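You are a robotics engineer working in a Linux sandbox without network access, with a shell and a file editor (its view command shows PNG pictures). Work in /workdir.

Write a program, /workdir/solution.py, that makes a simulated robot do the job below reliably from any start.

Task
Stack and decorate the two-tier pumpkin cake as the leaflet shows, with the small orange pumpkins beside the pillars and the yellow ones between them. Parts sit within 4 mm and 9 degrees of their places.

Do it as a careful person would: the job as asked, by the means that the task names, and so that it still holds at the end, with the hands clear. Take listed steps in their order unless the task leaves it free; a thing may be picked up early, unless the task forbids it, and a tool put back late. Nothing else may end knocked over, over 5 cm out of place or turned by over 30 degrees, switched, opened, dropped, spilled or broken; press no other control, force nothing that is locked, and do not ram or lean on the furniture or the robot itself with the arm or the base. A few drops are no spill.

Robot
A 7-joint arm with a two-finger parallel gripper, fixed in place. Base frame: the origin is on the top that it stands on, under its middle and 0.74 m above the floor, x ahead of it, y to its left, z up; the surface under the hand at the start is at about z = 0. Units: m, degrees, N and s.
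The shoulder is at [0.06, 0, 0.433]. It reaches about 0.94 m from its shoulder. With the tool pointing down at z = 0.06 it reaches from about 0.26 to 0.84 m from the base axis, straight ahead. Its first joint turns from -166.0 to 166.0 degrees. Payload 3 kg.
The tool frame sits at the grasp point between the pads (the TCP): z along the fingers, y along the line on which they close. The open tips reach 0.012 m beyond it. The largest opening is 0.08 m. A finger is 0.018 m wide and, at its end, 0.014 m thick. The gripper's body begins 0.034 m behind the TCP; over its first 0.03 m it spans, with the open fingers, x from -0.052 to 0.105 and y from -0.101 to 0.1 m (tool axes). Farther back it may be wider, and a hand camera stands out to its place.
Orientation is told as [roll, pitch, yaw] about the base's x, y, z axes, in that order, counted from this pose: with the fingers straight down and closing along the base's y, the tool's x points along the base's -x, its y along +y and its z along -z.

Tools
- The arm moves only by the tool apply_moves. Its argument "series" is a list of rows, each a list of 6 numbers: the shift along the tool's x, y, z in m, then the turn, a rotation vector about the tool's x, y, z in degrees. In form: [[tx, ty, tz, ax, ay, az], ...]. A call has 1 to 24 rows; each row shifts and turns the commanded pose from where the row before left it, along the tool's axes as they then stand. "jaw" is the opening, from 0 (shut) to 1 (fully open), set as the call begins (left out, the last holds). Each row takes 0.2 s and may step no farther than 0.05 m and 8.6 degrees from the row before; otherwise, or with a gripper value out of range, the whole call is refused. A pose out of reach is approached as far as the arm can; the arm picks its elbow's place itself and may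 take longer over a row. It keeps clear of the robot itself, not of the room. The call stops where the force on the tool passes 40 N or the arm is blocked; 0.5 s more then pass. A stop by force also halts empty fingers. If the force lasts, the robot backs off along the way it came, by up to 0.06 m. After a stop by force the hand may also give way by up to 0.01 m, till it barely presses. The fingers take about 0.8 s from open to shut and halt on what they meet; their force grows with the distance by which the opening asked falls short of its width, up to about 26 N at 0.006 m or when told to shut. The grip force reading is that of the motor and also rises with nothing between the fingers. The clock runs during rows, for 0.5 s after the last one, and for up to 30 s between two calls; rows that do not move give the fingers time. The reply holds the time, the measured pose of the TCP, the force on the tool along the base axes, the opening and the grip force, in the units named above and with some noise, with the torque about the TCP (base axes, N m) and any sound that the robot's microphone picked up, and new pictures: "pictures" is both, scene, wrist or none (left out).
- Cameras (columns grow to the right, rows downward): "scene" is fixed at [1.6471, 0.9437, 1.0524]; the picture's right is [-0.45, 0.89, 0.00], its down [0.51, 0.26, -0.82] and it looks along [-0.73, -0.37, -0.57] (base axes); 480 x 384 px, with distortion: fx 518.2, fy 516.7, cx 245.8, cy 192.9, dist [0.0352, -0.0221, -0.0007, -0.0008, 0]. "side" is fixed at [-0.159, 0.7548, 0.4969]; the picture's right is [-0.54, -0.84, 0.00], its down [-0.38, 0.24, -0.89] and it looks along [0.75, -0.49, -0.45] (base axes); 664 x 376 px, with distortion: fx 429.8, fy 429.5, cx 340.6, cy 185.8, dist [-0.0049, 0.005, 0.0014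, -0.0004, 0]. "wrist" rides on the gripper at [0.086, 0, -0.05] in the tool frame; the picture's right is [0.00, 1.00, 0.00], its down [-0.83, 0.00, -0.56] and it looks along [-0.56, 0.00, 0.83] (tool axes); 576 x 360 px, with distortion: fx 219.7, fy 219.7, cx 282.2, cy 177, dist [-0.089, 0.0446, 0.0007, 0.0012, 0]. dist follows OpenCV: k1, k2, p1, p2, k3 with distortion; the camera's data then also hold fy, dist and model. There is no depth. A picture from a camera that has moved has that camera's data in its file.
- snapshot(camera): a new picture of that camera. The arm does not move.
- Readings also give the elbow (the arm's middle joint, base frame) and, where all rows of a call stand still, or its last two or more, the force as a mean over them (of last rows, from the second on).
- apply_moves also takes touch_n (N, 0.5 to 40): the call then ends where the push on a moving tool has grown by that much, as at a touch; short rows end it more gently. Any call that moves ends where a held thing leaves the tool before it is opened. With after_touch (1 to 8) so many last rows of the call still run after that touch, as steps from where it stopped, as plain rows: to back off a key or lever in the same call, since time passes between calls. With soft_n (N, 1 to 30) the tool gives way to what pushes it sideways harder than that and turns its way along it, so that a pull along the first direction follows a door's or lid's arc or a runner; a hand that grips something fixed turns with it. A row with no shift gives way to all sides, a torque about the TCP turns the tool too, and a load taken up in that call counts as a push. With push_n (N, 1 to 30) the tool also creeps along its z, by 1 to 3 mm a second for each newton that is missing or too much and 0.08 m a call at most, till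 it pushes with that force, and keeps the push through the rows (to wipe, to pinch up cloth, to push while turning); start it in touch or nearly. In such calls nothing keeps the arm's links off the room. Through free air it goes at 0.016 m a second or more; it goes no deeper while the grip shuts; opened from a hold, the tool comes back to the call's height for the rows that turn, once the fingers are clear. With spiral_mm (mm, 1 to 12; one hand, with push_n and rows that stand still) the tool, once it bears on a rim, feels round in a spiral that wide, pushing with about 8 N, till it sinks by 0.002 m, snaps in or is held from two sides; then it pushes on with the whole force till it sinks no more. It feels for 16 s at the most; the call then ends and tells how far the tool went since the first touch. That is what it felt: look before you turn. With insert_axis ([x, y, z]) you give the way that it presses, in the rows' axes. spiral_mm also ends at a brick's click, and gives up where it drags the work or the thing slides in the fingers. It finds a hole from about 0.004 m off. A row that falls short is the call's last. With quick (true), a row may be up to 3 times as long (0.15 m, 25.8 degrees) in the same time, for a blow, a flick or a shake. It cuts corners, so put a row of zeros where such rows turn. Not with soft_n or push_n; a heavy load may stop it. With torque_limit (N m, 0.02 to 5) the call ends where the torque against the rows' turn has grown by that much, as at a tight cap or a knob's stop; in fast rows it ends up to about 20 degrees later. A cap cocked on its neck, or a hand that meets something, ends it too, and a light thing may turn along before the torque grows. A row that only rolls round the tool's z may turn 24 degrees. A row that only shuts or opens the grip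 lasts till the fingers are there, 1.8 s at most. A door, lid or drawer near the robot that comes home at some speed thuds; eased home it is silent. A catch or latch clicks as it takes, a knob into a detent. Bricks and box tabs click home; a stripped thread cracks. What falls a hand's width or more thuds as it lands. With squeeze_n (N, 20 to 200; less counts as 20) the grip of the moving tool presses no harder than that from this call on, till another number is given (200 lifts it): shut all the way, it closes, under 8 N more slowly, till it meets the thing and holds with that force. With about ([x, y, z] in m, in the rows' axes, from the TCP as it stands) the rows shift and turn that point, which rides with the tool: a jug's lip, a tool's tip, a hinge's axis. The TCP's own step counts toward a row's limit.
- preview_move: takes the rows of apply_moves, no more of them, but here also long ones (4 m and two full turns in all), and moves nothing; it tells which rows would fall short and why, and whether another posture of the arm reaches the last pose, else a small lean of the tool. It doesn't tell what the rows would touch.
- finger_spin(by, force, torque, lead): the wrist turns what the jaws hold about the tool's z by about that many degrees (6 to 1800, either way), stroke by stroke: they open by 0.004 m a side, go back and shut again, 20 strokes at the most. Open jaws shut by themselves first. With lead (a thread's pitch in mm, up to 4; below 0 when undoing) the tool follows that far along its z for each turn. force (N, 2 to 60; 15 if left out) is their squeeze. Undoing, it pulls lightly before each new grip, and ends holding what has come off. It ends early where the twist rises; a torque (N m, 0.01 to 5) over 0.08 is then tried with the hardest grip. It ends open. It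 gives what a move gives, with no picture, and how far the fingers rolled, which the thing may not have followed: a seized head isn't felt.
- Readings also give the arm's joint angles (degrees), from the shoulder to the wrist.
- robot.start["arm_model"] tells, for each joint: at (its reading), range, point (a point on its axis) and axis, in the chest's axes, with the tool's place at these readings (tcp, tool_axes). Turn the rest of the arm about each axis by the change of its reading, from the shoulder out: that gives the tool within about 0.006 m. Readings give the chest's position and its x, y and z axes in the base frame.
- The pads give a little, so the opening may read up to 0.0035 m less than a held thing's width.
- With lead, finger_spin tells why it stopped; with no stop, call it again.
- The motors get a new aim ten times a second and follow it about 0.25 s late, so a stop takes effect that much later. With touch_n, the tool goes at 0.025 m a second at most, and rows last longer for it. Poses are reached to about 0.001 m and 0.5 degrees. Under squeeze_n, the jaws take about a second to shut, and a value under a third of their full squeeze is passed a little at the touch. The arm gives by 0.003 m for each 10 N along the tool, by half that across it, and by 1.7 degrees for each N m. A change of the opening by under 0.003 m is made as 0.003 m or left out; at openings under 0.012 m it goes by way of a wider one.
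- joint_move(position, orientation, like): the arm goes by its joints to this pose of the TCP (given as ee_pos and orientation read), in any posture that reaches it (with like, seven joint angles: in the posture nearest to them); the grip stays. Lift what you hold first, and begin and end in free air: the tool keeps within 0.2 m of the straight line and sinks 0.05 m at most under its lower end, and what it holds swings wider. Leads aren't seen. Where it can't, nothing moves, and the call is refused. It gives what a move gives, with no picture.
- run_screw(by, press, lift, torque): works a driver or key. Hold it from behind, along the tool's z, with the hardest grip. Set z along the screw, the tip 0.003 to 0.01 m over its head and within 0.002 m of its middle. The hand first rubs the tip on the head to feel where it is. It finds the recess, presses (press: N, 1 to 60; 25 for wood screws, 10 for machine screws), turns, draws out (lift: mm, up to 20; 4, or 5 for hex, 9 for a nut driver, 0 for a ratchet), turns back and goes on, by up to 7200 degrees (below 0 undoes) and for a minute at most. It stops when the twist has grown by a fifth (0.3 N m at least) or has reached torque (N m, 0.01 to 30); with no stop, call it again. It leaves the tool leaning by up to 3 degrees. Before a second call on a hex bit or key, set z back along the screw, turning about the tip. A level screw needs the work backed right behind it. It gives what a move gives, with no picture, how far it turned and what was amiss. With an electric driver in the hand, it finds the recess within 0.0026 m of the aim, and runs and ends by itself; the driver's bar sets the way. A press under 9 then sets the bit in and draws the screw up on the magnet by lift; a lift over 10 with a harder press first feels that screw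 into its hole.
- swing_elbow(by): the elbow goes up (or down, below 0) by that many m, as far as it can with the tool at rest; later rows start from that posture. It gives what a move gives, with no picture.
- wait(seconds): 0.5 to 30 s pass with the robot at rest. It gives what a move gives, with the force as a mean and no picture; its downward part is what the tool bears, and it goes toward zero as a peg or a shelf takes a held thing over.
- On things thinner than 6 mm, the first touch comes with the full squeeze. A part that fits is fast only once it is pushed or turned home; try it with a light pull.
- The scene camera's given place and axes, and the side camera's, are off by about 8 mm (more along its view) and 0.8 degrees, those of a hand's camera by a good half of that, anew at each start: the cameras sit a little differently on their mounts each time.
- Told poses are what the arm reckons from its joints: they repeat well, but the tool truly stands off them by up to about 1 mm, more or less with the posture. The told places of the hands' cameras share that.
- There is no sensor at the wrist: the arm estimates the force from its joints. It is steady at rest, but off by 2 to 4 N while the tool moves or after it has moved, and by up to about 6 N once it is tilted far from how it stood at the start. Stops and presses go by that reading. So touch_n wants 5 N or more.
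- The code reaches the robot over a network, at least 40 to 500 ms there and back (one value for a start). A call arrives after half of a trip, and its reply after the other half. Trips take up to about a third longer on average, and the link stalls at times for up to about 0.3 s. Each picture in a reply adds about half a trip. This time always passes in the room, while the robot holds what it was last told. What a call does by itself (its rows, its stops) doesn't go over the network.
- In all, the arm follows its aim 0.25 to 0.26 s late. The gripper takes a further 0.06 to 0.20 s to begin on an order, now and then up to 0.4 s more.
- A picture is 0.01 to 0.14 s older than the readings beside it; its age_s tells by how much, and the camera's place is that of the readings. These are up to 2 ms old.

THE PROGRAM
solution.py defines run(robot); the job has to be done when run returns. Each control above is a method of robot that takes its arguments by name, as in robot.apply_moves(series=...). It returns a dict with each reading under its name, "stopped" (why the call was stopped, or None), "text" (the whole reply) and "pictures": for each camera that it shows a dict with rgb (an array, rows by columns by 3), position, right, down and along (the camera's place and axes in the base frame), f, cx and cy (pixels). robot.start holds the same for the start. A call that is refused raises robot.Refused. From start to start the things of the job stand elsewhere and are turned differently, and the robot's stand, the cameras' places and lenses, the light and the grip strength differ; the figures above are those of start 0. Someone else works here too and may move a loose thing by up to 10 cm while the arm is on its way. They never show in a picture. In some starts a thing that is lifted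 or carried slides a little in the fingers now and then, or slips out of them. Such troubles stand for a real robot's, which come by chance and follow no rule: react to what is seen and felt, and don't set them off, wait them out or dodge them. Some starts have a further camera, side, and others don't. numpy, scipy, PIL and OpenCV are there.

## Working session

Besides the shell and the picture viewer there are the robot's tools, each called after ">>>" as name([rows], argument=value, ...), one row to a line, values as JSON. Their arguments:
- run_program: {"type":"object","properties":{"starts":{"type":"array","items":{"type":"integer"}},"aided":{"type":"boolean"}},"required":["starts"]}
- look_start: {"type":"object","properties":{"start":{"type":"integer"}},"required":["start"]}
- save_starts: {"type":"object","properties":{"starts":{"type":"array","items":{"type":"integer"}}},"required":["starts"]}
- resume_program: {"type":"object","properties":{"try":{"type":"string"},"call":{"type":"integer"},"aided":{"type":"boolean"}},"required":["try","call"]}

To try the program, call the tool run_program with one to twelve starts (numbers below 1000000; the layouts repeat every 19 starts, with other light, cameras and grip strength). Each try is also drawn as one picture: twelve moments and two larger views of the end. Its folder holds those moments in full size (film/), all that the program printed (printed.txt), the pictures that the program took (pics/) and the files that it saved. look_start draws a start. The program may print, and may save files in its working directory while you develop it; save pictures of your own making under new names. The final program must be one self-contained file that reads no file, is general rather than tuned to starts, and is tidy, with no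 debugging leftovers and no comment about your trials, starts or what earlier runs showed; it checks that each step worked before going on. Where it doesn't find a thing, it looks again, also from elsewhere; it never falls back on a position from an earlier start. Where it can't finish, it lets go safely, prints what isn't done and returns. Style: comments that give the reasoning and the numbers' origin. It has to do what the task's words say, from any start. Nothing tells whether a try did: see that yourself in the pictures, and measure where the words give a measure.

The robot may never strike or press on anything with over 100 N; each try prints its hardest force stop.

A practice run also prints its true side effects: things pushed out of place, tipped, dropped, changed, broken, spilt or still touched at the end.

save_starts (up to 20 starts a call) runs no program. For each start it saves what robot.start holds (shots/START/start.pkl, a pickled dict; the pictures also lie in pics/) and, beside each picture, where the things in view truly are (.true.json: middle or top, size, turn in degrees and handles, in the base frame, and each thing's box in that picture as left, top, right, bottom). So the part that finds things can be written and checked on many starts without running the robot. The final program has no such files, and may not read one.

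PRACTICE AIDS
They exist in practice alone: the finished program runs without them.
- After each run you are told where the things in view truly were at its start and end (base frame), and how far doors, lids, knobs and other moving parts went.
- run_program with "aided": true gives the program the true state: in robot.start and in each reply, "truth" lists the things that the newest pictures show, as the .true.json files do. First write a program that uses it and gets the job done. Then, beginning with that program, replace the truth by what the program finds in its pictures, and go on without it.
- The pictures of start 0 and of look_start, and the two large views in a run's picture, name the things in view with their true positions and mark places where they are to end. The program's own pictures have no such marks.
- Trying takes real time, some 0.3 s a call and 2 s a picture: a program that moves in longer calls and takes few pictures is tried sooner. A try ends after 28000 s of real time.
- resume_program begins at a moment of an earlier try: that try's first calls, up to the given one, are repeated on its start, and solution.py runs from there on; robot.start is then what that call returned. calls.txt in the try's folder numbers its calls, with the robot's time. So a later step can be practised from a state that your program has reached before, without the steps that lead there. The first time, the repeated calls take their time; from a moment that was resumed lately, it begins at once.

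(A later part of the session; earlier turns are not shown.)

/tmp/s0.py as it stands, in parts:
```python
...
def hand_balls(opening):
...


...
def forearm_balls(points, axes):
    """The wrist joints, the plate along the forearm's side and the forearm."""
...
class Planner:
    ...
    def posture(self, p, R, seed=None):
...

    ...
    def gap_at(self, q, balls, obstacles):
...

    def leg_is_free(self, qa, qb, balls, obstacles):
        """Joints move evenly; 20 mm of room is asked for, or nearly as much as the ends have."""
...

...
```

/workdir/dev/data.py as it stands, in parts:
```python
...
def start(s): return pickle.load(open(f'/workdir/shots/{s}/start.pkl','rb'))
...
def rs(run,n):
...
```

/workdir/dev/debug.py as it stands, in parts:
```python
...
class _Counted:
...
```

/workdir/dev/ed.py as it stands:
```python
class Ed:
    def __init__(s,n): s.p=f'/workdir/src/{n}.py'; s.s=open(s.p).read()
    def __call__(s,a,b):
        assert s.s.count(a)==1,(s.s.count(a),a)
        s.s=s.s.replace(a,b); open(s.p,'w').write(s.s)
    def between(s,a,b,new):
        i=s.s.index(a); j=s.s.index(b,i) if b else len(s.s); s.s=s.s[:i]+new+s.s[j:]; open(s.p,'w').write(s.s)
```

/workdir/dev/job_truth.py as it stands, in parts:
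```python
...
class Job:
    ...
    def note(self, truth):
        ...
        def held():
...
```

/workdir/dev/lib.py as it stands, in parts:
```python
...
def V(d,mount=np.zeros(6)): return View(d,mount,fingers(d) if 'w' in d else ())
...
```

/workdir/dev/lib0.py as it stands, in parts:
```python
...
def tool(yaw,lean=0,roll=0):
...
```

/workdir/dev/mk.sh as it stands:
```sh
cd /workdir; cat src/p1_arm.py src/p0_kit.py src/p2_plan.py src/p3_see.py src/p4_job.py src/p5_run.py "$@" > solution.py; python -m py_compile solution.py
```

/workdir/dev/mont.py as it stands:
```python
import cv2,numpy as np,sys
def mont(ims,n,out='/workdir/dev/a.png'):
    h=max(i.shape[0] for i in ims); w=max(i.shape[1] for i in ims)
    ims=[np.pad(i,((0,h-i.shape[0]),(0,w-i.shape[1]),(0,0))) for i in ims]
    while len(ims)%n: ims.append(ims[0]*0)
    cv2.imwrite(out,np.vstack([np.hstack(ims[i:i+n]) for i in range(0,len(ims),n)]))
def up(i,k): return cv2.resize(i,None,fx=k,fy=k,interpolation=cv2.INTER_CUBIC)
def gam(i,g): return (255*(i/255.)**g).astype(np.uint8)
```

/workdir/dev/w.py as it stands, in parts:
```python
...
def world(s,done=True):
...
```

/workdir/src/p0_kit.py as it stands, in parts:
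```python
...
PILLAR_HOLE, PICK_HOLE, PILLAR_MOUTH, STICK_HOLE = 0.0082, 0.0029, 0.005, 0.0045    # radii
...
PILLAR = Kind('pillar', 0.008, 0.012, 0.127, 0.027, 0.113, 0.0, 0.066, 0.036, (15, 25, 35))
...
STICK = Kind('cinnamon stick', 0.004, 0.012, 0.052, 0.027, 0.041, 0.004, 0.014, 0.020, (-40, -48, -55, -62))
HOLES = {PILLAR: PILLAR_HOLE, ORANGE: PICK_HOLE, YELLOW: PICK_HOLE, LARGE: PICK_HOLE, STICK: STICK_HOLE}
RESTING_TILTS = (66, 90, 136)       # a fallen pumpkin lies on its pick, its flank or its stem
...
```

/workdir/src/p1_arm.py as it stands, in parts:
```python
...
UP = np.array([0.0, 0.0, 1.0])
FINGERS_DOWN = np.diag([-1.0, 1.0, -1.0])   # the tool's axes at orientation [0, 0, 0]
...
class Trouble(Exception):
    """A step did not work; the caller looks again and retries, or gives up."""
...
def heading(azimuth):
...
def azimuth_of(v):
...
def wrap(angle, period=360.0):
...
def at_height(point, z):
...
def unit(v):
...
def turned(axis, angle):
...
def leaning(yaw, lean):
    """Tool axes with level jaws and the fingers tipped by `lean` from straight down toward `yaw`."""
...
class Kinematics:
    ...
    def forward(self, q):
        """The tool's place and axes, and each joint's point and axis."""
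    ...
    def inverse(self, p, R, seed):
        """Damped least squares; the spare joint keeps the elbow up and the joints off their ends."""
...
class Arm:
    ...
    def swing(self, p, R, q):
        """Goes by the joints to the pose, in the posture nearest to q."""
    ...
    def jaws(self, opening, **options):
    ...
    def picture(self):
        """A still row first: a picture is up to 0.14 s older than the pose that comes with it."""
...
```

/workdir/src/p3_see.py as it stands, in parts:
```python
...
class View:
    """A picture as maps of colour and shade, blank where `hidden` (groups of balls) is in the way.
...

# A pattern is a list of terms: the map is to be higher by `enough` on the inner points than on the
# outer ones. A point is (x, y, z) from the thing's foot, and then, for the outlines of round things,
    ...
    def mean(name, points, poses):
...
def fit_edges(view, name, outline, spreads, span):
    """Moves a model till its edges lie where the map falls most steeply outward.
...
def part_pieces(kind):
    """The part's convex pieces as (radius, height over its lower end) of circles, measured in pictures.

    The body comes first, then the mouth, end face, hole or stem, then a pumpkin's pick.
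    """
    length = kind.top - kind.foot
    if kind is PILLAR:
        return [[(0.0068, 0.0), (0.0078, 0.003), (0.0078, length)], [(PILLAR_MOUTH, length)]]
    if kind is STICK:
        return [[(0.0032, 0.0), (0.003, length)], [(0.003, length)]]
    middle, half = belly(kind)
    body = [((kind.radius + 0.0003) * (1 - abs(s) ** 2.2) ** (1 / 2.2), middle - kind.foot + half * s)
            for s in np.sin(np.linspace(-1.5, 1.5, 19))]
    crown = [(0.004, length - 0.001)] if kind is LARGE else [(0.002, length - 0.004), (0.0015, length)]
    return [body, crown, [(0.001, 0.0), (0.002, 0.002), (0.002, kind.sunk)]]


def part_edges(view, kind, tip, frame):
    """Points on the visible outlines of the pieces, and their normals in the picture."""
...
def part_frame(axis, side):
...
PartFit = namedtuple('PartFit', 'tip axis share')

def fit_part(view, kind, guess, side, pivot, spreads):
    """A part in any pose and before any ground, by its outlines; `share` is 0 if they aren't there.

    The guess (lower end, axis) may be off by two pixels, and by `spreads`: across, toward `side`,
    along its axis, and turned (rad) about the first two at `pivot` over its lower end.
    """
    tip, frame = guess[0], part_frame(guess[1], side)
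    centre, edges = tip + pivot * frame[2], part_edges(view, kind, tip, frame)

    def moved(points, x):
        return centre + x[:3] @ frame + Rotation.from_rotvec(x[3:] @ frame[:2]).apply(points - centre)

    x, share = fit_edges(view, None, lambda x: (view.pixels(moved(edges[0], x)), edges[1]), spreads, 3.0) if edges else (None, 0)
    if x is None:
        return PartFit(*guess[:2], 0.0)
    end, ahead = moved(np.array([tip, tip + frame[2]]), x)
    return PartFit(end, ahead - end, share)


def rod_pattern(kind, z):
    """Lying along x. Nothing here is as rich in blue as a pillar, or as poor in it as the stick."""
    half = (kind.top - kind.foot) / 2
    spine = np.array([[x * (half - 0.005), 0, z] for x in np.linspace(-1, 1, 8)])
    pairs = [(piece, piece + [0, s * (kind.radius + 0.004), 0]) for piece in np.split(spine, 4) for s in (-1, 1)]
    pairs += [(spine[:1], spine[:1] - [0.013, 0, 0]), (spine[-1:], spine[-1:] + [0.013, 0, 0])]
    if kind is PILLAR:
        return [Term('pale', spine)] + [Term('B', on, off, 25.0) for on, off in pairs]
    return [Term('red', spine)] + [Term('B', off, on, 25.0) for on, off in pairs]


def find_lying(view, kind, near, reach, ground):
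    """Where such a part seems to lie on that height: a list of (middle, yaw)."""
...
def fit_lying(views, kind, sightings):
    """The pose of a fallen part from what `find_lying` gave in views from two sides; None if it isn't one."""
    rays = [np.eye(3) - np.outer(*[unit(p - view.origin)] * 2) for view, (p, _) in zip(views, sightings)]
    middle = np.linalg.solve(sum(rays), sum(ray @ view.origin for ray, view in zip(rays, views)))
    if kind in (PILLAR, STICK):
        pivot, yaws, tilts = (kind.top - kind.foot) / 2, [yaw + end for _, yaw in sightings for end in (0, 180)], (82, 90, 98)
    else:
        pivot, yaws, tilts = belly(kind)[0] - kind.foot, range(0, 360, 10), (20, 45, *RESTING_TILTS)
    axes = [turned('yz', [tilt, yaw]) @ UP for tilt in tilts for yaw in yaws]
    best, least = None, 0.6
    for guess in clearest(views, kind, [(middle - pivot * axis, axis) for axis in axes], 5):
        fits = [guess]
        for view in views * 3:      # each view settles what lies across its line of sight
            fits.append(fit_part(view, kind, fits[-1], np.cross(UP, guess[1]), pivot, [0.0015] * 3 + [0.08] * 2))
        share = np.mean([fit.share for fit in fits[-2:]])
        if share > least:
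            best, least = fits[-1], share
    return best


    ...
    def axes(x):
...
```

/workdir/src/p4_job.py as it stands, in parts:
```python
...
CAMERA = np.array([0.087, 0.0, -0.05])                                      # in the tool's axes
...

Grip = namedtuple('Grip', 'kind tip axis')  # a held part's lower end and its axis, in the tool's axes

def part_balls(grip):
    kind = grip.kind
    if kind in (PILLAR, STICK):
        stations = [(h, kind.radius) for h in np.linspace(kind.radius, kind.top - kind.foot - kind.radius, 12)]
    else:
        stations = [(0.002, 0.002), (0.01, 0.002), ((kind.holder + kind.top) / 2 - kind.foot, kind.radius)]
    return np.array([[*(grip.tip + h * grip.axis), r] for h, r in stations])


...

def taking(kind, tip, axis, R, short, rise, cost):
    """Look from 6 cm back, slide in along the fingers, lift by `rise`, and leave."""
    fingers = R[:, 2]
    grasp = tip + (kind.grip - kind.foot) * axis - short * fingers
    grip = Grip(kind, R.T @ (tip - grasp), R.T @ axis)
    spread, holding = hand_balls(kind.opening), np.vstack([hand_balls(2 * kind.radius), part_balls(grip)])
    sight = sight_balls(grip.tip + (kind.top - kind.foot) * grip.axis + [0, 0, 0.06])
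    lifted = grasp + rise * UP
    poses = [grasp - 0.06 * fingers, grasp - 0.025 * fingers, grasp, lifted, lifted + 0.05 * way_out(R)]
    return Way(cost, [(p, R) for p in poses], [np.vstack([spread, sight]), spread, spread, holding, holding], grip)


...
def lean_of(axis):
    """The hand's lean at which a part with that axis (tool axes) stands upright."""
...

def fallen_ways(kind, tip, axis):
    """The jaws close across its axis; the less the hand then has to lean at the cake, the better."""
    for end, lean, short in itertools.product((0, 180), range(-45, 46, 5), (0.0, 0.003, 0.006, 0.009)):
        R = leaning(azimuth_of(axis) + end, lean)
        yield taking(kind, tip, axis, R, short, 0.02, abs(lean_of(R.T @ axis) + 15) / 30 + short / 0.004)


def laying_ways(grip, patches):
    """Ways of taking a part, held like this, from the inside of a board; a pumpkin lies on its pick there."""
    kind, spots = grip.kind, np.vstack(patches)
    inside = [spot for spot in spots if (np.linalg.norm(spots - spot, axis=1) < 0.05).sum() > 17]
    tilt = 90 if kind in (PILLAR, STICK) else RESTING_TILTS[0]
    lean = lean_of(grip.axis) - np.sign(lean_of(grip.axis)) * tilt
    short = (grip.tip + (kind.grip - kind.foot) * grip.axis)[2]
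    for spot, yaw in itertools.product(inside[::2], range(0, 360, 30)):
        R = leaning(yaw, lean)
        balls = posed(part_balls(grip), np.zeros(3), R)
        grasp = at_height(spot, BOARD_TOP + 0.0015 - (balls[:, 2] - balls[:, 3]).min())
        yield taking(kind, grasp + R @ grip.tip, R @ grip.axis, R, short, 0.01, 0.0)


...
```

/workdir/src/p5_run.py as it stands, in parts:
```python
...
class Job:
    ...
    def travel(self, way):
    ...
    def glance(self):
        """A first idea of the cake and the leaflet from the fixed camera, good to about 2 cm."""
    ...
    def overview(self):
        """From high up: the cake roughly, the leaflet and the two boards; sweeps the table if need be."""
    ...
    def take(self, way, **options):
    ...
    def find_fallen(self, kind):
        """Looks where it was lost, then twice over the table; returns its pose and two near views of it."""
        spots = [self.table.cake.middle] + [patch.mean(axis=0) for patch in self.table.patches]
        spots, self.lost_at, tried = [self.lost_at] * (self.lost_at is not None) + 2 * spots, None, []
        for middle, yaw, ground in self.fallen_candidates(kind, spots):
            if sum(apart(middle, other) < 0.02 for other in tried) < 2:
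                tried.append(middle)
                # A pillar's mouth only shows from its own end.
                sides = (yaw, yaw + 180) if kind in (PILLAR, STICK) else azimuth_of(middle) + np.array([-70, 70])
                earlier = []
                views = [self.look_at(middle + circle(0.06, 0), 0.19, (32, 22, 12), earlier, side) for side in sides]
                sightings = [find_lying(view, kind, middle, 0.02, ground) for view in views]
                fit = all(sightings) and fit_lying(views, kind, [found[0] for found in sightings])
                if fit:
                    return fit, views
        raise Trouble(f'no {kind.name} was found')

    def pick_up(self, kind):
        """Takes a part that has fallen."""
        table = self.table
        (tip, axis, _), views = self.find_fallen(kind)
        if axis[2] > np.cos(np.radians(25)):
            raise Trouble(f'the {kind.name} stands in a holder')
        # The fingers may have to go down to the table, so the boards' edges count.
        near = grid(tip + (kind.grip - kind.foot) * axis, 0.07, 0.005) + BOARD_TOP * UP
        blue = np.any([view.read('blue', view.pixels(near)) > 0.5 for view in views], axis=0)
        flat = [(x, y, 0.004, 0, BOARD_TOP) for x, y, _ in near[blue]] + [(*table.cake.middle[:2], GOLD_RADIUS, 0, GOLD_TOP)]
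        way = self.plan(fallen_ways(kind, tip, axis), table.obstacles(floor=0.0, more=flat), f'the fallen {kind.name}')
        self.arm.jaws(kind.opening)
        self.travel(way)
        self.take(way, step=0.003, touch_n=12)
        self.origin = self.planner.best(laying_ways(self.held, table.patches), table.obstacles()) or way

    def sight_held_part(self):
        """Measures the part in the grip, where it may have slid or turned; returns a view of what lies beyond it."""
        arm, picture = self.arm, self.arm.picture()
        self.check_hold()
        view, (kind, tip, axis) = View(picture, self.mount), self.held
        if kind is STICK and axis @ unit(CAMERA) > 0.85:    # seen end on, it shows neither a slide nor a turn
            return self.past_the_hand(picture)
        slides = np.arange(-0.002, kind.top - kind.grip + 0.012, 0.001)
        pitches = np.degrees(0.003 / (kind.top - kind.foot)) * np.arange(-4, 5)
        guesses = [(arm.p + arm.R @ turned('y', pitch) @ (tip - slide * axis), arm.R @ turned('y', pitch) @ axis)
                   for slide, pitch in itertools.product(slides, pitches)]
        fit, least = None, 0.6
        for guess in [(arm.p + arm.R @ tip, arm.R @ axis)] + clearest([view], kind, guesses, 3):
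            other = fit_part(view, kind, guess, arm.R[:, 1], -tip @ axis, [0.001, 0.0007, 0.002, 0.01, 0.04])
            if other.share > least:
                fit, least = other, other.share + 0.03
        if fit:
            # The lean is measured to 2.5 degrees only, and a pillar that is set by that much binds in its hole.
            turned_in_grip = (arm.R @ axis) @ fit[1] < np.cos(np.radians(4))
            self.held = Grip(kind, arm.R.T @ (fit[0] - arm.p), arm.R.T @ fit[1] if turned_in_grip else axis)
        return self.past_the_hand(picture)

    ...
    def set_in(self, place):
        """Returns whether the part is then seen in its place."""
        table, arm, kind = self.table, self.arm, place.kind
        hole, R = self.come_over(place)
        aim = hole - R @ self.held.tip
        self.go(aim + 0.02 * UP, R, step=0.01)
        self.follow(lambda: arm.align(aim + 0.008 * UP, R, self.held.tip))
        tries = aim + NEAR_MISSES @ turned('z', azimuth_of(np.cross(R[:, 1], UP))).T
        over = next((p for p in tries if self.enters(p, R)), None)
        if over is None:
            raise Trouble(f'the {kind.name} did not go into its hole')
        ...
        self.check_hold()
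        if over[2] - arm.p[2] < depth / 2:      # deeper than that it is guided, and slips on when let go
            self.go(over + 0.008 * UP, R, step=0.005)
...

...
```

```bash
cd /workdir/dev; cat > e1.py <<'E'
from ed import Ed
e=Ed('p3_see')
e('''# A pattern is a list of terms:''','''class SideBySide(View):
    """Pictures laid next to each other, so that one model is fitted to them all."""

    def __init__(self, views):
        self.views, self.width = views, views[0].maps['R'].shape[1]
        self.maps = {name: np.hstack([view.maps[name] for view in views]) for name in 'RGB'}

    def pixels(self, groups):
        """Of one group of points for each picture."""
        return np.vstack([view.pixels(points) + [i * self.width, 0]
                          for i, (view, points) in enumerate(zip(self.views, groups))])


# A pattern is a list of terms:''')
e.between('def fit_part(view','def rod_pattern','''def fit_part(views, kind, guess, side, pivot, spreads):
    """A part in any pose and before any ground, by its outlines; `share` is 0 if they aren't there.

    The guess (lower end, axis) may be off by two pixels, and by `spreads`: across, toward `side`,
    along its axis, and turned (rad) about the first two at `pivot` over its lower end.
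    """
    tip, frame = guess[0], part_frame(guess[1], side)
    centre, edges = tip + pivot * frame[2], [part_edges(view, kind, tip, frame) for view in views]
    if not all(edges):
        return PartFit(*guess[:2], 0.0)
    both, normals = SideBySide(views), np.vstack([normals for _, normals in edges])

    def moved(points, x):
        return centre + x[:3] @ frame + Rotation.from_rotvec(x[3:] @ frame[:2]).apply(points - centre)

    x, share = fit_edges(both, None, lambda x: (both.pixels([moved(points, x) for points, _ in edges]), normals),
                         spreads, 3.0)
    end, ahead = moved(np.array([tip, tip + frame[2]]), np.zeros(5) if x is None else x)
    return PartFit(end, ahead - end, share)


''')
e('''        pivot, yaws, tilts = (kind.top - kind.foot) / 2, [yaw + end for _, yaw in sightings for end in (0, 180)], (82, 90, 98)''',
'''        pivot, yaws, tilts = (kind.top - kind.foot) / 2, [yaw for _, yaw in sightings], range(74, 107, 4)''')
e('''        fits = [guess]
        for view in views * 3:      # each view settles what lies across its line of sight
            fits.append(fit_part(view, kind, fits[-1], np.cross(UP, guess[1]), pivot, [0.0015] * 3 + [0.08] * 2))
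        share = np.mean([fit.share for fit in fits[-2:]])
        if share > least:
            best, least = fits[-1], share
''','''        for _ in range(2):      # the outlines of the first fit are nearer to the true ones
            guess = fit_part(views, kind, guess, np.cross(UP, guess[1]), pivot, [0.003] * 3 + [0.15] * 2)
        if guess.share > least:
            best, least = guess, guess.share
''')
e('''        return [[(0.0068, 0.0), (0.0078, 0.003), (0.0078, length)], [(PILLAR_MOUTH, length)]]''','''        return [[(0.0068, 0.0), (0.0078, 0.003), (0.0078, length)], [(PILLAR_MOUTH, length)]]''')
s=e.s.replace('kind in (PILLAR, STICK)','kind in RODS'); open(e.p,'w').write(s)
e=Ed('p0_kit')
e('''HOLES = {''','''RODS = (PILLAR, STICK)              # alike at both ends
HOLES = {''')
e=Ed('p4_job')
s=e.s.replace('kind in (PILLAR, STICK)','kind in RODS'); open(e.p,'w').write(s); e=Ed('p4_job')
e.between('def fallen_ways','def laying_ways','''def fallen_ways(kind, tip, axis):
    """The jaws close across its axis; the less the hand then has to lean at the cake, the better."""
    length = kind.top - kind.foot
    ends = [(tip, axis)] + [(tip + length * axis, -axis)] * (kind in RODS)
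    narrow = 2 * kind.radius + 0.01
    for (tip, axis), turn, lean, short, opening in itertools.product(
            ends, (0, 180), range(-45, 46, 5), (0.0, 0.003, 0.006, 0.009), (kind.opening, narrow)):
        R = leaning(azimuth_of(axis) + turn, lean)
        cost = abs(lean_of(R.T @ axis) + 15) / 30 + short / 0.004 + (opening == narrow)
        yield taking(kind, tip, axis, R, short, 0.02, cost, opening)


''')
e('''def taking(kind, tip, axis, R, short, rise, cost):''','''def taking(kind, tip, axis, R, short, rise, cost, opening=None):''')
e('''    grip = Grip(kind, R.T @ (tip - grasp), R.T @ axis)
    spread, holding = hand_balls(kind.opening), ''','''    grip = Grip(kind, R.T @ (tip - grasp), R.T @ axis, opening or kind.opening)
    spread, holding = hand_balls(grip.opening), ''')
e('''Grip = namedtuple('Grip', 'kind tip axis')  # a held part's lower end and its axis, in the tool's axes''',
'''# A held part's lower end and its axis, in the tool's axes, and the opening that it was taken with.
Grip = namedtuple('Grip', 'kind tip axis opening')''')
e=Ed('p5_run')
e('''                # A pillar's mouth only shows from its own end.
                sides = (yaw, yaw + 180) if kind in (PILLAR, STICK) else azimuth_of(middle) + np.array([-70, 70])
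''','''                sides = yaw + np.array([-90, 90]) if kind in RODS else azimuth_of(middle) + np.array([-70, 70])
''')
e('''        self.arm.jaws(kind.opening)
        self.travel(way)
        self.take(way, step=0.003''','''        self.arm.jaws(way.note.opening)
        self.travel(way)
        self.take(way, step=0.003''')
e('''        view, (kind, tip, axis) = View(picture, self.mount), self.held
        if kind is STICK and axis @ unit(CAMERA) > 0.85:    # seen end on, it shows neither a slide nor a turn''',
'''        view, (kind, tip, axis, _) = View(picture, self.mount), self.held
        if kind in RODS and abs(axis @ unit(CAMERA)) > 0.8:     # seen end on, it shows neither a slide nor a turn''')
e('''fit_part(view, kind, guess, arm.R[:, 1]''','''fit_part([view], kind, guess, arm.R[:, 1]''')
e('''            self.held = Grip(kind, arm.R.T @ (fit[0] - arm.p), arm.R.T @ fit[1] if turned_in_grip else axis)''',
'''            self.held = self.held._replace(tip=arm.R.T @ (fit[0] - arm.p), axis=arm.R.T @ fit[1] if turned_in_grip else axis)''')
e('''        if over[2] - arm.p[2] < depth / 2:      #''','''        if over[2] - arm.p[2] < min(depth / 2, 0.02):   #''')
E
python e1.py; cat > t13.py <<'E'
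from lib import *
for run,ns in (('177_start0',(9,14,23,28)),('177_start1',(9,19,36,50,64))):
    for n in ns:
        ds=[rs(run,n),rs(run,n+1)]; vs=[V(d,d['mount']) for d in ds]
        c=[t for t in ds[0]['truth'] if t['name']=='cake pillar' and t['tilt']>30]
        for t in c:
            t0=time.time(); s=[find_lying(v,PILLAR,np.array(t['centre']),0.02,0.006) for v in vs]
            f=all(s) and fit_lying(vs,PILLAR,[x[0] for x in s])
            if not f: print(run,n,'none'); continue
            print(run,n,(f.tip+f.axis*0.0575-t['centre'])*1e3,round(np.degrees(np.arccos(abs(f.axis[2])))),t['tilt'],round(f.share,2),round(time.time()-t0,1))
E
python t13.py
```

```text
177_start0 9 [ 2.66  2.15 12.05] 75 90 0.66 0.2
177_start0 14 [-0.75  1.08 14.74] 84 79 0.65 0.2
177_start0 23 [-1.48  0.41 -0.22] 79 79 0.84 0.2
177_start0 28 [-1.54  0.23 -0.37] 79 79 0.87 0.2
177_start1 9 [ 1.3  -0.49  0.24] 90 90 0.8 0.2
177_start1 19 [ 0.1  -0.15  0.18] 89 90 0.9 0.2
177_start1 36 [ 0.44 -1.33  0.19] 90 90 0.81 0.2
177_start1 36 [ 2.91 -1.47  2.16] 82 84 0.73 0.2
177_start1 50 [-0.37 -1.21  0.32] 90 90 0.87 0.2
177_start1 50 [ 1.44 -1.11 -0.28] 84 84 0.84 0.2
177_start1 64 [-0.33 -1.06  0.25] 90 90 0.81 0.2
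177_start1 64 [ 1.39 -0.96 -0.33] 84 84 0.89 0.2
```

```bash
cd /workdir/dev; cat > e1.py <<'E'
from ed import Ed
e=Ed('p2_plan')
e.between('''        """Stops on the way to a pose: direct''','''    def swing(self, p, R, q, splits''','''        """Stops on the way to a pose: direct if free, else over ever higher points above both ends.

        Last of all it also goes by a pose high over the table, where the wrist has room to turn.
        """
        arm = self.arm

        def raised(place, tool, posture, z):
            outward = heading(azimuth_of(place))
            for shift in [out * outward for out in (0.0, 0.05, 0.1, -0.05)] + [-0.12 * tool[:, 2]]:
                via = at_height(place + shift, z)
                lifted = self.posture(via, tool, posture) if z > place[2] + 0.01 else None
                if (lifted is not None and self.gap_at(lifted, balls, obstacles) > 0.015
                        and self.leg_is_free(posture, lifted, balls, obstacles)):
                    return [(via, tool, lifted)]
            return []

        aloft = np.array([(arm.q[0] + q[0]) / 2, 10, 0, 100, 0, 70, (arm.q[6] + q[6]) / 2])
        top = max(arm.p[2], p[2])
        for between in ([], [(*self.kin.forward(aloft)[:2], aloft)]):
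            for z in (0.0, top, top + 0.04, top + 0.08, top + 0.13, top + 0.19):
                stops = raised(arm.p, arm.R, arm.q, z) + between + raised(p, R, q, z) + [(p, R, q)]
                postures = [arm.q] + [stop[2] for stop in stops]
                if all(self.leg_is_free(a, b, balls, obstacles) for a, b in zip(postures, postures[1:])):
                    return stops
        raise Trouble('no free path for the arm')

''')
e=Ed('p5_run')
e('arm.jaws(planned.kind.opening)','arm.jaws(planned.opening)')
E
python e1.py; cat w.py; cat > t14.py <<'E'
from w import *
w,pl=world(0)
for q in ([20,10,0,100,0,70,0],[20,10,0,120,0,50,0],[20,15,0,110,0,55,0]):
    p,R,pts,ax=pl.kin.forward(np.array(q,float)); print(p,R[:,2],pts[3],pts[4])
print(pl.kin.low,pl.kin.high)
E
python t14.py
```

```text
import sys; sys.path.insert(0,'/workdir/dev')
from lib import *
from lay import things
class Rb: pass
def world(s,done=True):
    t=things(s); rb=Rb(); rb.start=start(s); arm=Arm(rb); pl=Planner(arm); w=Table()
    C=t.get('large cake tier',[dict(centre=[0.474,-0.184,0],yaw=135)])[0]; cy=C['yaw']-180
    w.cake=Disc(at_height(C['centre'],0),wrap(cy+30)); T=t['small cake tier'][0]; w.tier=at_height(T['centre'],0); w.board=Pose(w.tier,wrap(T['yaw']-90))
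    for n,k in (('cake pillar',PILLAR),('small sugar pumpkin',ORANGE)): w.holders+=[(k,at_height(u['centre'],0)) for u in t[n]]
    for n,k in (('large sugar pumpkin',LARGE),('cinnamon stick',STICK)): w.waiting+=[(k,at_height(u['centre'],0)) for u in t[n]]
    w.filled=set(PLACES)
    L=t.get('cake leaflet',[dict(centre=w.cake.middle+0.28*heading(cy-90),yaw=cy+180)])[0]; yaw=L['yaw']+90
    w.leaflet=Pose(at_height(L['centre'],0)-0.078*heading(yaw),yaw)
    return w,pl
def state(f,s):
    rb=Rb(); rb.start=start(s); pl=Planner(Arm(rb)); d=eval(open(f).read(),dict(globals(),array=np.array)); w=Table(); vars(w).update(d['table']); return w,pl
def why(ob,balls):
    best=(9,)
    for i in range(len(ob.drums)):
        o=Obstacles(floor=-9); o.drums=ob.drums[i:i+1]; o.boxes=[]; g=o.gap(balls)
        if g<best[0]: best=(g,'r%.0f'%(ob.drums[i][2]*1e3),o)
    for i in range(len(ob.boxes)):
        o=Obstacles(floor=-9); o.boxes=ob.boxes[i:i+1]; g=o.gap(balls)
        if g<best[0]: best=(g,'box',o)
    g=(balls[:,2]-balls[:,3]).min()-ob.floor
    return '%3.0f%-4s'%(best[0]*1e3,best[1])+'f%3.0f'%(g*1e3)
[0.64 0.21 0.47] [ 0.  0. -1.] [0.19 0.05 0.73] [0.55 0.18 0.68]
[0.6  0.2  0.34] [ 0.  0. -1.] [0.19 0.05 0.73] [0.51 0.17 0.55]
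[0.63 0.21 0.36] [ 0.  0. -1.] [0.21 0.06 0.72] [0.55 0.18 0.56]
[-164.  -99. -164.    6. -164.  -33. -209.] [164.  99. 164. 174. 164. 179. 119.]
```

```bash
cd /workdir/dev; cat > t15.py <<'E'
from lib import *
ims=[]
for s in (0,1,12,15,4,7):
    st=start(s); p=st['pictures']['scene']; im=p['rgb'][...,::-1].copy(); cv2.putText(im,str(s),(2,14),0,0.5,(0,0,255),1); ims.append(im)
mont(ims,3)
E
python t15.py; sed -n '150,154p' ../runs/177_start0/all.txt | cut -c1-200; sed -n '150,155p' ../runs/177_start0/calls.txt | cut -c1-300
```

```text
150 apply 1  279.8 [0.4642, 0.2827, 0.4133] [0.1, 18.2, 89.9] [1.9, -0.1, 0.2] 0.0144 26.2 
151 joint 0  281.3 [0.5002, 0.1242, 0.3937] [0.2, 32.7, 90.1] [0.4, -1.2, 1.4] 0.0144 25.8 
152 apply 1  282.2 [0.4999, 0.1251, 0.3942] [-0.1, 33.1, 90.0] [0.1, -1.3, 1.0] 0.0144 25.9 
153 joint 0  285.4 [0.6231, -0.0209, 0.4078] [0.4, 21.1, 90.9] [-2.2, 5.1, -0.7] 0.0144 25.9 the arm was blocked (forearm on somethin
154 joint 0  288.2 [0.6053, 0.294, 0.4072] [0.0, -19.7, 178.3] [1.2, -0.5, 1.1] 0.0144 26.1 
150 279.8 s apply_moves
151 281.3 s joint_move
152 282.2 s apply_moves
153 285.4 s joint_move
154 288.2 s joint_move
155 289.9 s joint_move
```

View /workdir/dev/a.png

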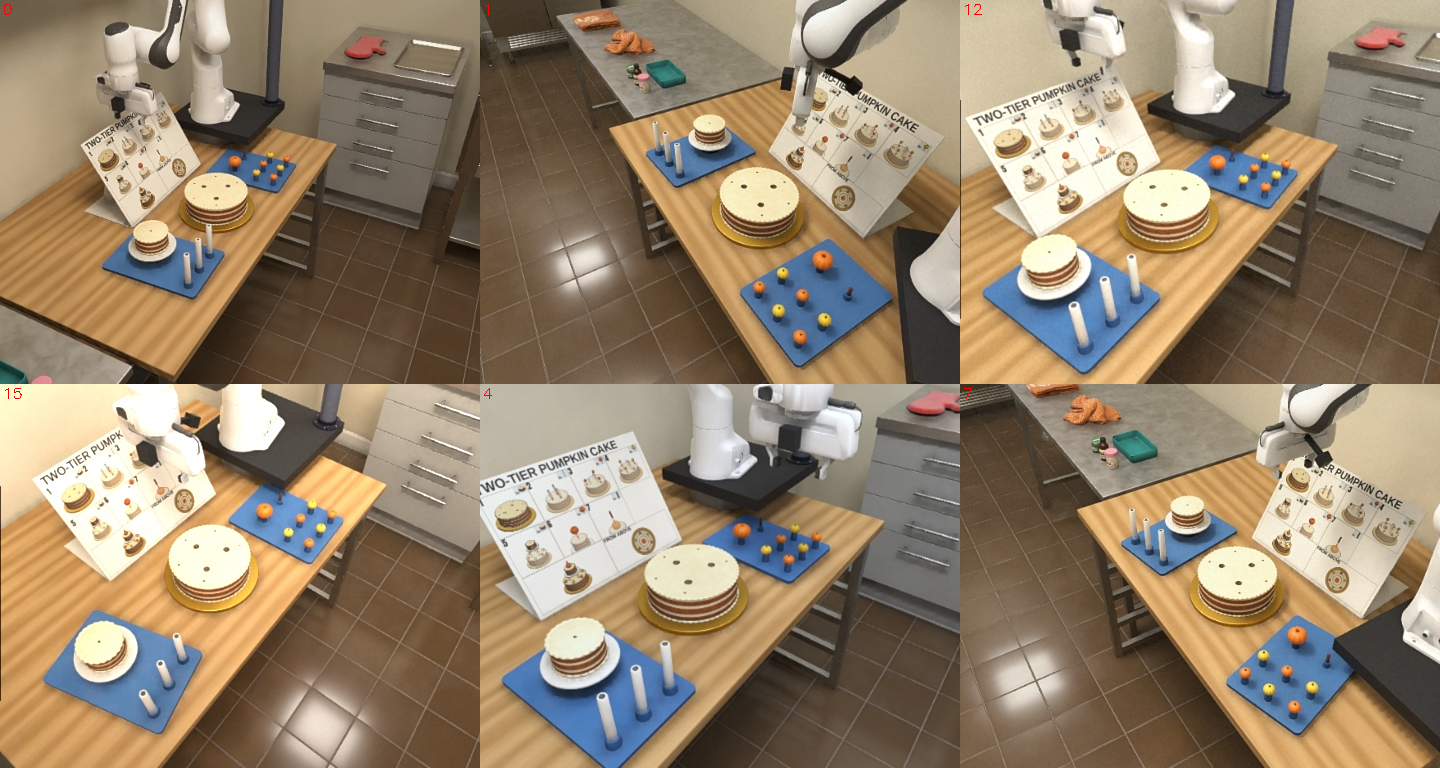

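```bash
cd /workdir/dev; cat > t16.py <<'E'
from w import *
for s,pts in ((0,((5,208),(60,170),(150,112))),(1,((775-480,85),(955-480,200))),(12,((1140-960,122),(962-960,222))),(15,((5,545-384),(195,402-384))),(7,((1265-960,458-384),(1435-960,570-384)))):
    st=start(s); v=View(st['pictures']['scene']); w,pl=world(s)
    for u in pts:
        d=v.axes@np.r_[(np.array(u)-v.centre)/v.focal,1]; p=v.origin-d*v.origin[2]/d[2]
        print(s,p[:2],'behind foot %.2f'%((p-w.leaflet.middle)@heading(w.leaflet.yaw)),'from cake %.2f'%((p-w.cake.middle)@heading(w.leaflet.yaw)),round(w.leaflet.yaw),st['ee_pos'])
w,pl=world(0)
R=turned('xyz',[0.4,21.1,90.9])@FINGERS_DOWN; p=np.array([0.6231,-0.0209,0.4078]); q=pl.posture(p,R); b=forearm_balls(*pl.kin.forward(q)[2:]); print(q,(b[:,1]-b[:,3]).min(),b[(b[:,1]-b[:,3]).argmin()])
E
python t16.py
```

```text
0 [ 0.76 -0.42] behind foot 0.48 from cake 0.68 270 [0.5078, -0.0248, 0.2907]
0 [ 0.49 -0.43] behind foot 0.48 from cake 0.68 270 [0.5078, -0.0248, 0.2907]
0 [-0.07 -0.42] behind foot 0.47 from cake 0.67 270 [0.5078, -0.0248, 0.2907]
1 [ 0.57 -0.93] behind foot 0.25 from cake 0.45 224 [0.4035, -0.2232, 0.3134]
1 [-0.04 -0.37] behind foot 0.30 from cake 0.50 224 [0.4035, -0.2232, 0.3134]
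12 [ 0.14 -0.2 ] behind foot 0.21 from cake 0.41 268 [0.4566, -0.0029, 0.3407]
12 [ 0.78 -0.2 ] behind foot 0.18 from cake 0.39 268 [0.4566, -0.0029, 0.3407]
15 [ 0.75 -0.32] behind foot 0.31 from cake 0.52 268 [0.4661, 0.1072, 0.3027]
15 [-0.1  -0.36] behind foot 0.38 from cake 0.59 268 [0.4661, 0.1072, 0.3027]
7 [ 1.06 -0.29] behind foot 0.40 from cake 0.61 -84 [0.4659, 0.1053, 0.332]
7 [ 0.27 -0.31] behind foot 0.34 from cake 0.54 -84 [0.4659, 0.1053, 0.332]
[  3.76   4.98  -0.   116.64 -23.99  62.11 -75.03] -0.045389266407209014 [0.28 0.01 0.77 0.06]
```

```bash
cd /workdir; cat > solution.py <<'E'
import cv2
def run(robot):
    print(robot.start['joint angles'], robot.start['elbow'])
    ims=[robot.snapshot(camera=c)['pictures'][c]['rgb'] for c in ('scene','side')]
    for i,im in enumerate(ims): cv2.imwrite(f'v{i}.png', im[...,::-1])
E
```

```text
(no output)
```

>>> resume_program(try="177_start0", call=153, aided=true)

```text
start 0: the program ran to its end; ended at 287 s after 2 calls; force stops 0; side effects: cake pillar is still touched; picture: runs/178_start0/film.png
truly, at the start (base frame, m): cake pillar middle [0.684, 0.355, 0.07], turned -177.0 degrees; cake pillar middle [0.749, 0.358, 0.07], turned -177.0 degrees; cake pillar middle [0.814, 0.362, 0.07], turned -177.0 degrees; small sugar pumpkin middle [0.262, 0.37, 0.036], turned -178.0 degrees; small sugar pumpkin middle [0.198, 0.368, 0.036], turned -178.0 degrees; small sugar pumpkin middle [0.2, 0.303, 0.036], turned -178.0 degrees; small sugar pumpkin middle [0.265, 0.305, 0.036], turned -178.0 degrees; small sugar pumpkin middle [0.133, 0.365, 0.036], turned -178.0 degrees; small sugar pumpkin middle [0.135, 0.3, 0.036], turned -178.0 degrees; small cake tier middle [0.757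, 0.209, 0.073], turned -177.0 degrees; large sugar pumpkin middle [0.244, 0.21, 0.041], turned -178.0 degrees; cinnamon stick middle [0.159, 0.206, 0.032], turned -178.0 degrees; cake leaflet middle [0.465, -0.025, 0.133], turned 180.0 degrees; large cake tier middle [0.465, 0.255, 0.039], turned -180.0 degrees
truly, at the end (base frame, m): cake pillar middle [0.634, -0.074, 0.437], turned -122.0 degrees; cake pillar middle [0.749, 0.358, 0.07], turned -177.0 degrees; cake pillar middle [0.814, 0.362, 0.07], turned -177.0 degrees; small sugar pumpkin middle [0.262, 0.37, 0.036], turned -178.0 degrees; small sugar pumpkin middle [0.198, 0.368, 0.036], turned -178.0 degrees; small sugar pumpkin middle [0.2, 0.303, 0.036], turned -178.0 degrees; small sugar pumpkin middle [0.265, 0.305, 0.036], turned -178.0 degrees; small sugar pumpkin middle [0.133, 0.365, 0.036], turned -178.0 degrees; small sugar pumpkin middle [0.135, 0.3, 0.036], turned -178.0 degrees; small cake tier middle [0.757, 0.209, 0.073], turned -177.0 degrees; large sugar pumpkin middle [0.244, 0.21, 0.041], turned -178.0 degrees; cinnamon stick middle [0.159, 0.206, 0.032], turned -178.0 degrees; cake leaflet middle [0.465, -0.025, 0.133], turned 180.0 degrees
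[1.1, 6.3, -0.6, 114.4, -23.2, 61.6, -78.3] [0.1769, 0.0009, 0.7379]
```

```bash
cd /workdir/dev; python -c "
from mont import *
import cv2
mont([up(cv2.imread('../runs/178_start0/v0.png'),2),cv2.imread('../runs/178_start0/v1.png')],2)"
```

```text
(no output)
```

View /workdir/dev/a.png

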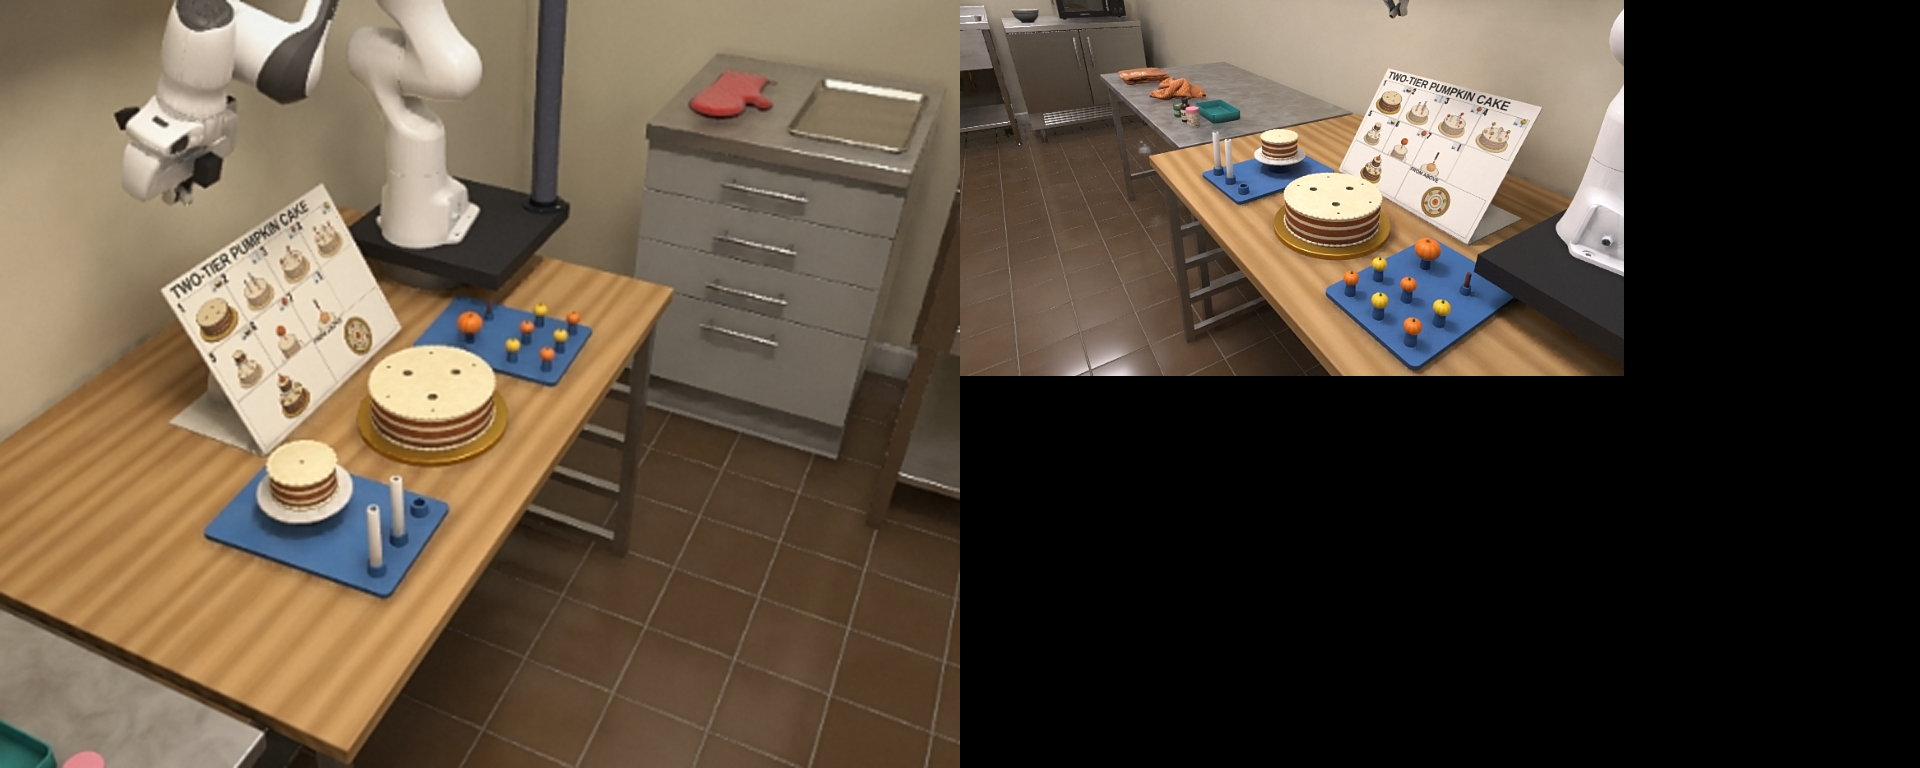

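```bash
cd /workdir; cat > dev/e.py <<'E'
def run(robot):
    _S['job']=job=Job(_Counted(robot)); job.glance(); job.overview(); t=job.table
    for k,(turn,lean) in enumerate(((0,75),(35,75))):
        R=leaning(t.leaflet.yaw+turn*np.sign(wrap(azimuth_of(t.cake.middle)-t.leaflet.yaw)),lean); p=at_height(t.cake.middle,0.42)
        q=job.planner.posture(p,R)
        if q is None: q=job.planner.kin.inverse(p,R,job.arm.q)
        if q is None: print('no'); continue
        job.arm.swing(p,R,q); job.arm.picture()
    job.arm.swing(at_height(t.cake.middle,0.35),FINGERS_DOWN,np.array(robot.start['joint angles']))
E
sh dev/mk.sh dev/debug.py dev/e.py
```

```text
(no output)
```

>>> run_program(starts=[0,1,15], aided=true)

```text
start 0: the program ran to its end; ended at 7 s after 3 calls; force stops 0; side effects: none; picture: runs/179_start0/film.png
truly, at the start (base frame, m): cake pillar middle [0.684, 0.355, 0.07], turned -177.0 degrees; cake pillar middle [0.749, 0.358, 0.07], turned -177.0 degrees; cake pillar middle [0.814, 0.362, 0.07], turned -177.0 degrees; small sugar pumpkin middle [0.262, 0.37, 0.036], turned -178.0 degrees; small sugar pumpkin middle [0.198, 0.368, 0.036], turned -178.0 degrees; small sugar pumpkin middle [0.2, 0.303, 0.036], turned -178.0 degrees; small sugar pumpkin middle [0.265, 0.305, 0.036], turned -178.0 degrees; small sugar pumpkin middle [0.133, 0.365, 0.036], turned -178.0 degrees; small sugar pumpkin middle [0.135, 0.3, 0.036], turned -178.0 degrees; small cake tier middle [0.757, 0.209, 0.073], turned -177.0 degrees; large sugar pumpkin middle [0.244, 0.21, 0.041], turned -178.0 degrees; cinnamon stick middle [0.159, 0.206, 0.032], turned -178.0 degrees; cake leaflet middle [0.465, -0.025, 0.133], turned 180.0 degrees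; large cake tier middle [0.465, 0.255, 0.039], turned -180.0 degrees
truly, at the end (base frame, m): cake pillar middle [0.684, 0.355, 0.07], turned -177.0 degrees; cake pillar middle [0.749, 0.358, 0.07], turned -177.0 degrees; cake pillar middle [0.814, 0.362, 0.07], turned -177.0 degrees; small sugar pumpkin middle [0.262, 0.37, 0.036], turned -178.0 degrees; small sugar pumpkin middle [0.198, 0.368, 0.036], turned -178.0 degrees; small sugar pumpkin middle [0.2, 0.303, 0.036], turned -178.0 degrees; small sugar pumpkin middle [0.265, 0.305, 0.036], turned -178.0 degrees; small sugar pumpkin middle [0.133, 0.365, 0.036], turned -178.0 degrees; small sugar pumpkin middle [0.135, 0.3, 0.036], turned -178.0 degrees; small cake tier middle [0.757, 0.209, 0.073], turned -177.0 degrees; large sugar pumpkin middle [0.244, 0.21, 0.041], turned -178.0 degrees; cinnamon stick middle [0.159, 0.206, 0.032], turned -178.0 degrees; large cake tier middle [0.465, 0.255, 0.039], turned -180.0 degrees; cake leaflet middle [0.465, -0.025, 0.133], turned 180.0 degrees; decoration board middle [0.202, 0.258, 0.017], turned -178.0 degrees; tier board middle [0.755, 0.243, 0.026], turned -177.0 degrees
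no
no

start 1: the program ran to its end; ended at 4 s after 3 calls; force stops 0; side effects: none; picture: runs/179_start1/film.png
truly, at the start (base frame, m): cake pillar middle [0.724, -0.263, 0.07], turned 140.0 degrees; cake pillar middle [0.773, -0.305, 0.07], turned 140.0 degrees; cake pillar middle [0.823, -0.348, 0.07], turned 140.0 degrees; small sugar pumpkin middle [0.424, 0.072, 0.036], turned 138.0 degrees; small sugar pumpkin middle [0.376, 0.116, 0.036], turned 138.0 degrees; small sugar pumpkin middle [0.332, 0.068, 0.036], turned 138.0 degrees; small sugar pumpkin middle [0.38, 0.024, 0.036], turned 138.0 degrees; small sugar pumpkin middle [0.328, 0.16, 0.036], turned 138.0 degrees; small sugar pumpkin middle [0.284, 0.112, 0.036], turned 138.0 degrees; small cake tier middle [0.676, -0.42, 0.073], turned 140.0 degrees; large sugar pumpkin middle [0.297, -0.029, 0.041], turned 138.0 degrees; cinnamon stick middle [0.235, 0.028, 0.032], turned 138.0 degrees; large cake tier middle [0.474, -0.184, 0.039], turned 135.0 degrees; cake leaflet middle [0.275, -0.379, 0.133], turned 134.0 degrees; decoration board middle [0.302, 0.035, 0.017], turned 138.0 degrees
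truly, at the end (base frame, m): cake pillar middle [0.724, -0.263, 0.07], turned 140.0 degrees; cake pillar middle [0.773, -0.305, 0.07], turned 140.0 degrees; cake pillar middle [0.823, -0.348, 0.07], turned 140.0 degrees; small sugar pumpkin middle [0.424, 0.072, 0.036], turned 138.0 degrees; small sugar pumpkin middle [0.376, 0.116, 0.036], turned 138.0 degrees; small sugar pumpkin middle [0.332, 0.068, 0.036], turned 138.0 degrees; small sugar pumpkin middle [0.38, 0.024, 0.036], turned 138.0 degrees; small sugar pumpkin middle [0.328, 0.16, 0.036], turned 138.0 degrees; small sugar pumpkin middle [0.284, 0.112, 0.036], turned 138.0 degrees; small cake tier middle [0.676, -0.42, 0.073], turned 140.0 degrees; large sugar pumpkin middle [0.297, -0.029, 0.041], turned 138.0 degrees; cinnamon stick middle [0.235, 0.028, 0.032], turned 138.0 degrees; large cake tier middle [0.474, -0.184, 0.039], turned 135.0 degrees; cake leaflet middle [0.275, -0.379, 0.133], turned 134.0 degrees; decoration board middle [0.302, 0.035, 0.017], turned 138.0 degrees
no
no

start 15: the program ran to its end; ended at 6 s after 3 calls; force stops 0; side effects: none; picture: runs/179_start15/film.png
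truly, at the start (base frame, m): cake pillar middle [0.698, 0.315, 0.07], turned -166.0 degrees; cake pillar middle [0.762, 0.331, 0.07], turned -166.0 degrees; cake pillar middle [0.825, 0.347, 0.07], turned -166.0 degrees; small sugar pumpkin middle [0.254, 0.372, 0.036], turned -178.0 degrees; small sugar pumpkin middle [0.189, 0.37, 0.036], turned -178.0 degrees; small sugar pumpkin middle [0.191, 0.305, 0.036], turned -178.0 degrees; small sugar pumpkin middle [0.256, 0.307, 0.036], turned -178.0 degrees; small sugar pumpkin middle [0.124, 0.368, 0.036], turned -178.0 degrees; small sugar pumpkin middle [0.126, 0.303, 0.036], turned -178.0 degrees; small cake tier middle [0.798, 0.186, 0.073], turned -166.0 degrees; large sugar pumpkin middle [0.234, 0.212, 0.041], turned -178.0 degrees; cinnamon stick middle [0.149, 0.209, 0.032], turned -178.0 degrees; large cake tier middle [0.465, 0.205, 0.039], turned -180.0 degrees; cake leaflet middle [0.435, -0.077, 0.133], turned 178.0 degrees; decoration board middle [0.193, 0.26, 0.017], turned -178.0 degrees; tier board middle [0.79, 0.22, 0.026], turned -166.0 degrees
truly, at the end (base frame, m): cake pillar middle [0.698, 0.315, 0.07], turned -166.0 degrees; cake pillar middle [0.762, 0.331, 0.07], turned -166.0 degrees; cake pillar middle [0.825, 0.347, 0.07], turned -166.0 degrees; small sugar pumpkin middle [0.254, 0.372, 0.036], turned -178.0 degrees; small sugar pumpkin middle [0.189, 0.37, 0.036], turned -178.0 degrees; small sugar pumpkin middle [0.191, 0.305, 0.036], turned -178.0 degrees; small sugar pumpkin middle [0.256, 0.307, 0.036], turned -178.0 degrees; small sugar pumpkin middle [0.124, 0.368, 0.036], turned -178.0 degrees; small sugar pumpkin middle [0.126, 0.303, 0.036], turned -178.0 degrees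; small cake tier middle [0.798, 0.186, 0.073], turned -166.0 degrees; large sugar pumpkin middle [0.234, 0.212, 0.041], turned -178.0 degrees; cinnamon stick middle [0.149, 0.209, 0.032], turned -178.0 degrees; large cake tier middle [0.465, 0.205, 0.039], turned -180.0 degrees; cake leaflet middle [0.435, -0.077, 0.133], turned 178.0 degrees; decoration board middle [0.193, 0.26, 0.017], turned -178.0 degrees
no
no
```

```bash
cd /workdir; cat > dev/e.py <<'E'
def run(robot):
    _S['job']=job=Job(_Counted(robot)); job.glance(); job.overview(); t=job.table; rng=np.random.default_rng(0); kin=job.planner.kin
    R=leaning(t.leaflet.yaw,62); p=at_height(t.cake.middle,0.40)
    qs=[kin.inverse(p,R,np.array([azimuth_of(p),20,0,110,0,60,0])+rng.uniform(-1,1,7)*[20,10,10,10,100,30,150]) for _ in range(30)]
    q=min([q for q in qs if q is not None],key=lambda q:abs(q[2])+abs(q[4])*0.2)
    job.planner.swing(p,R,q); job.arm.picture()
E
sh dev/mk.sh dev/debug.py dev/e.py
```

```text
(no output)
```

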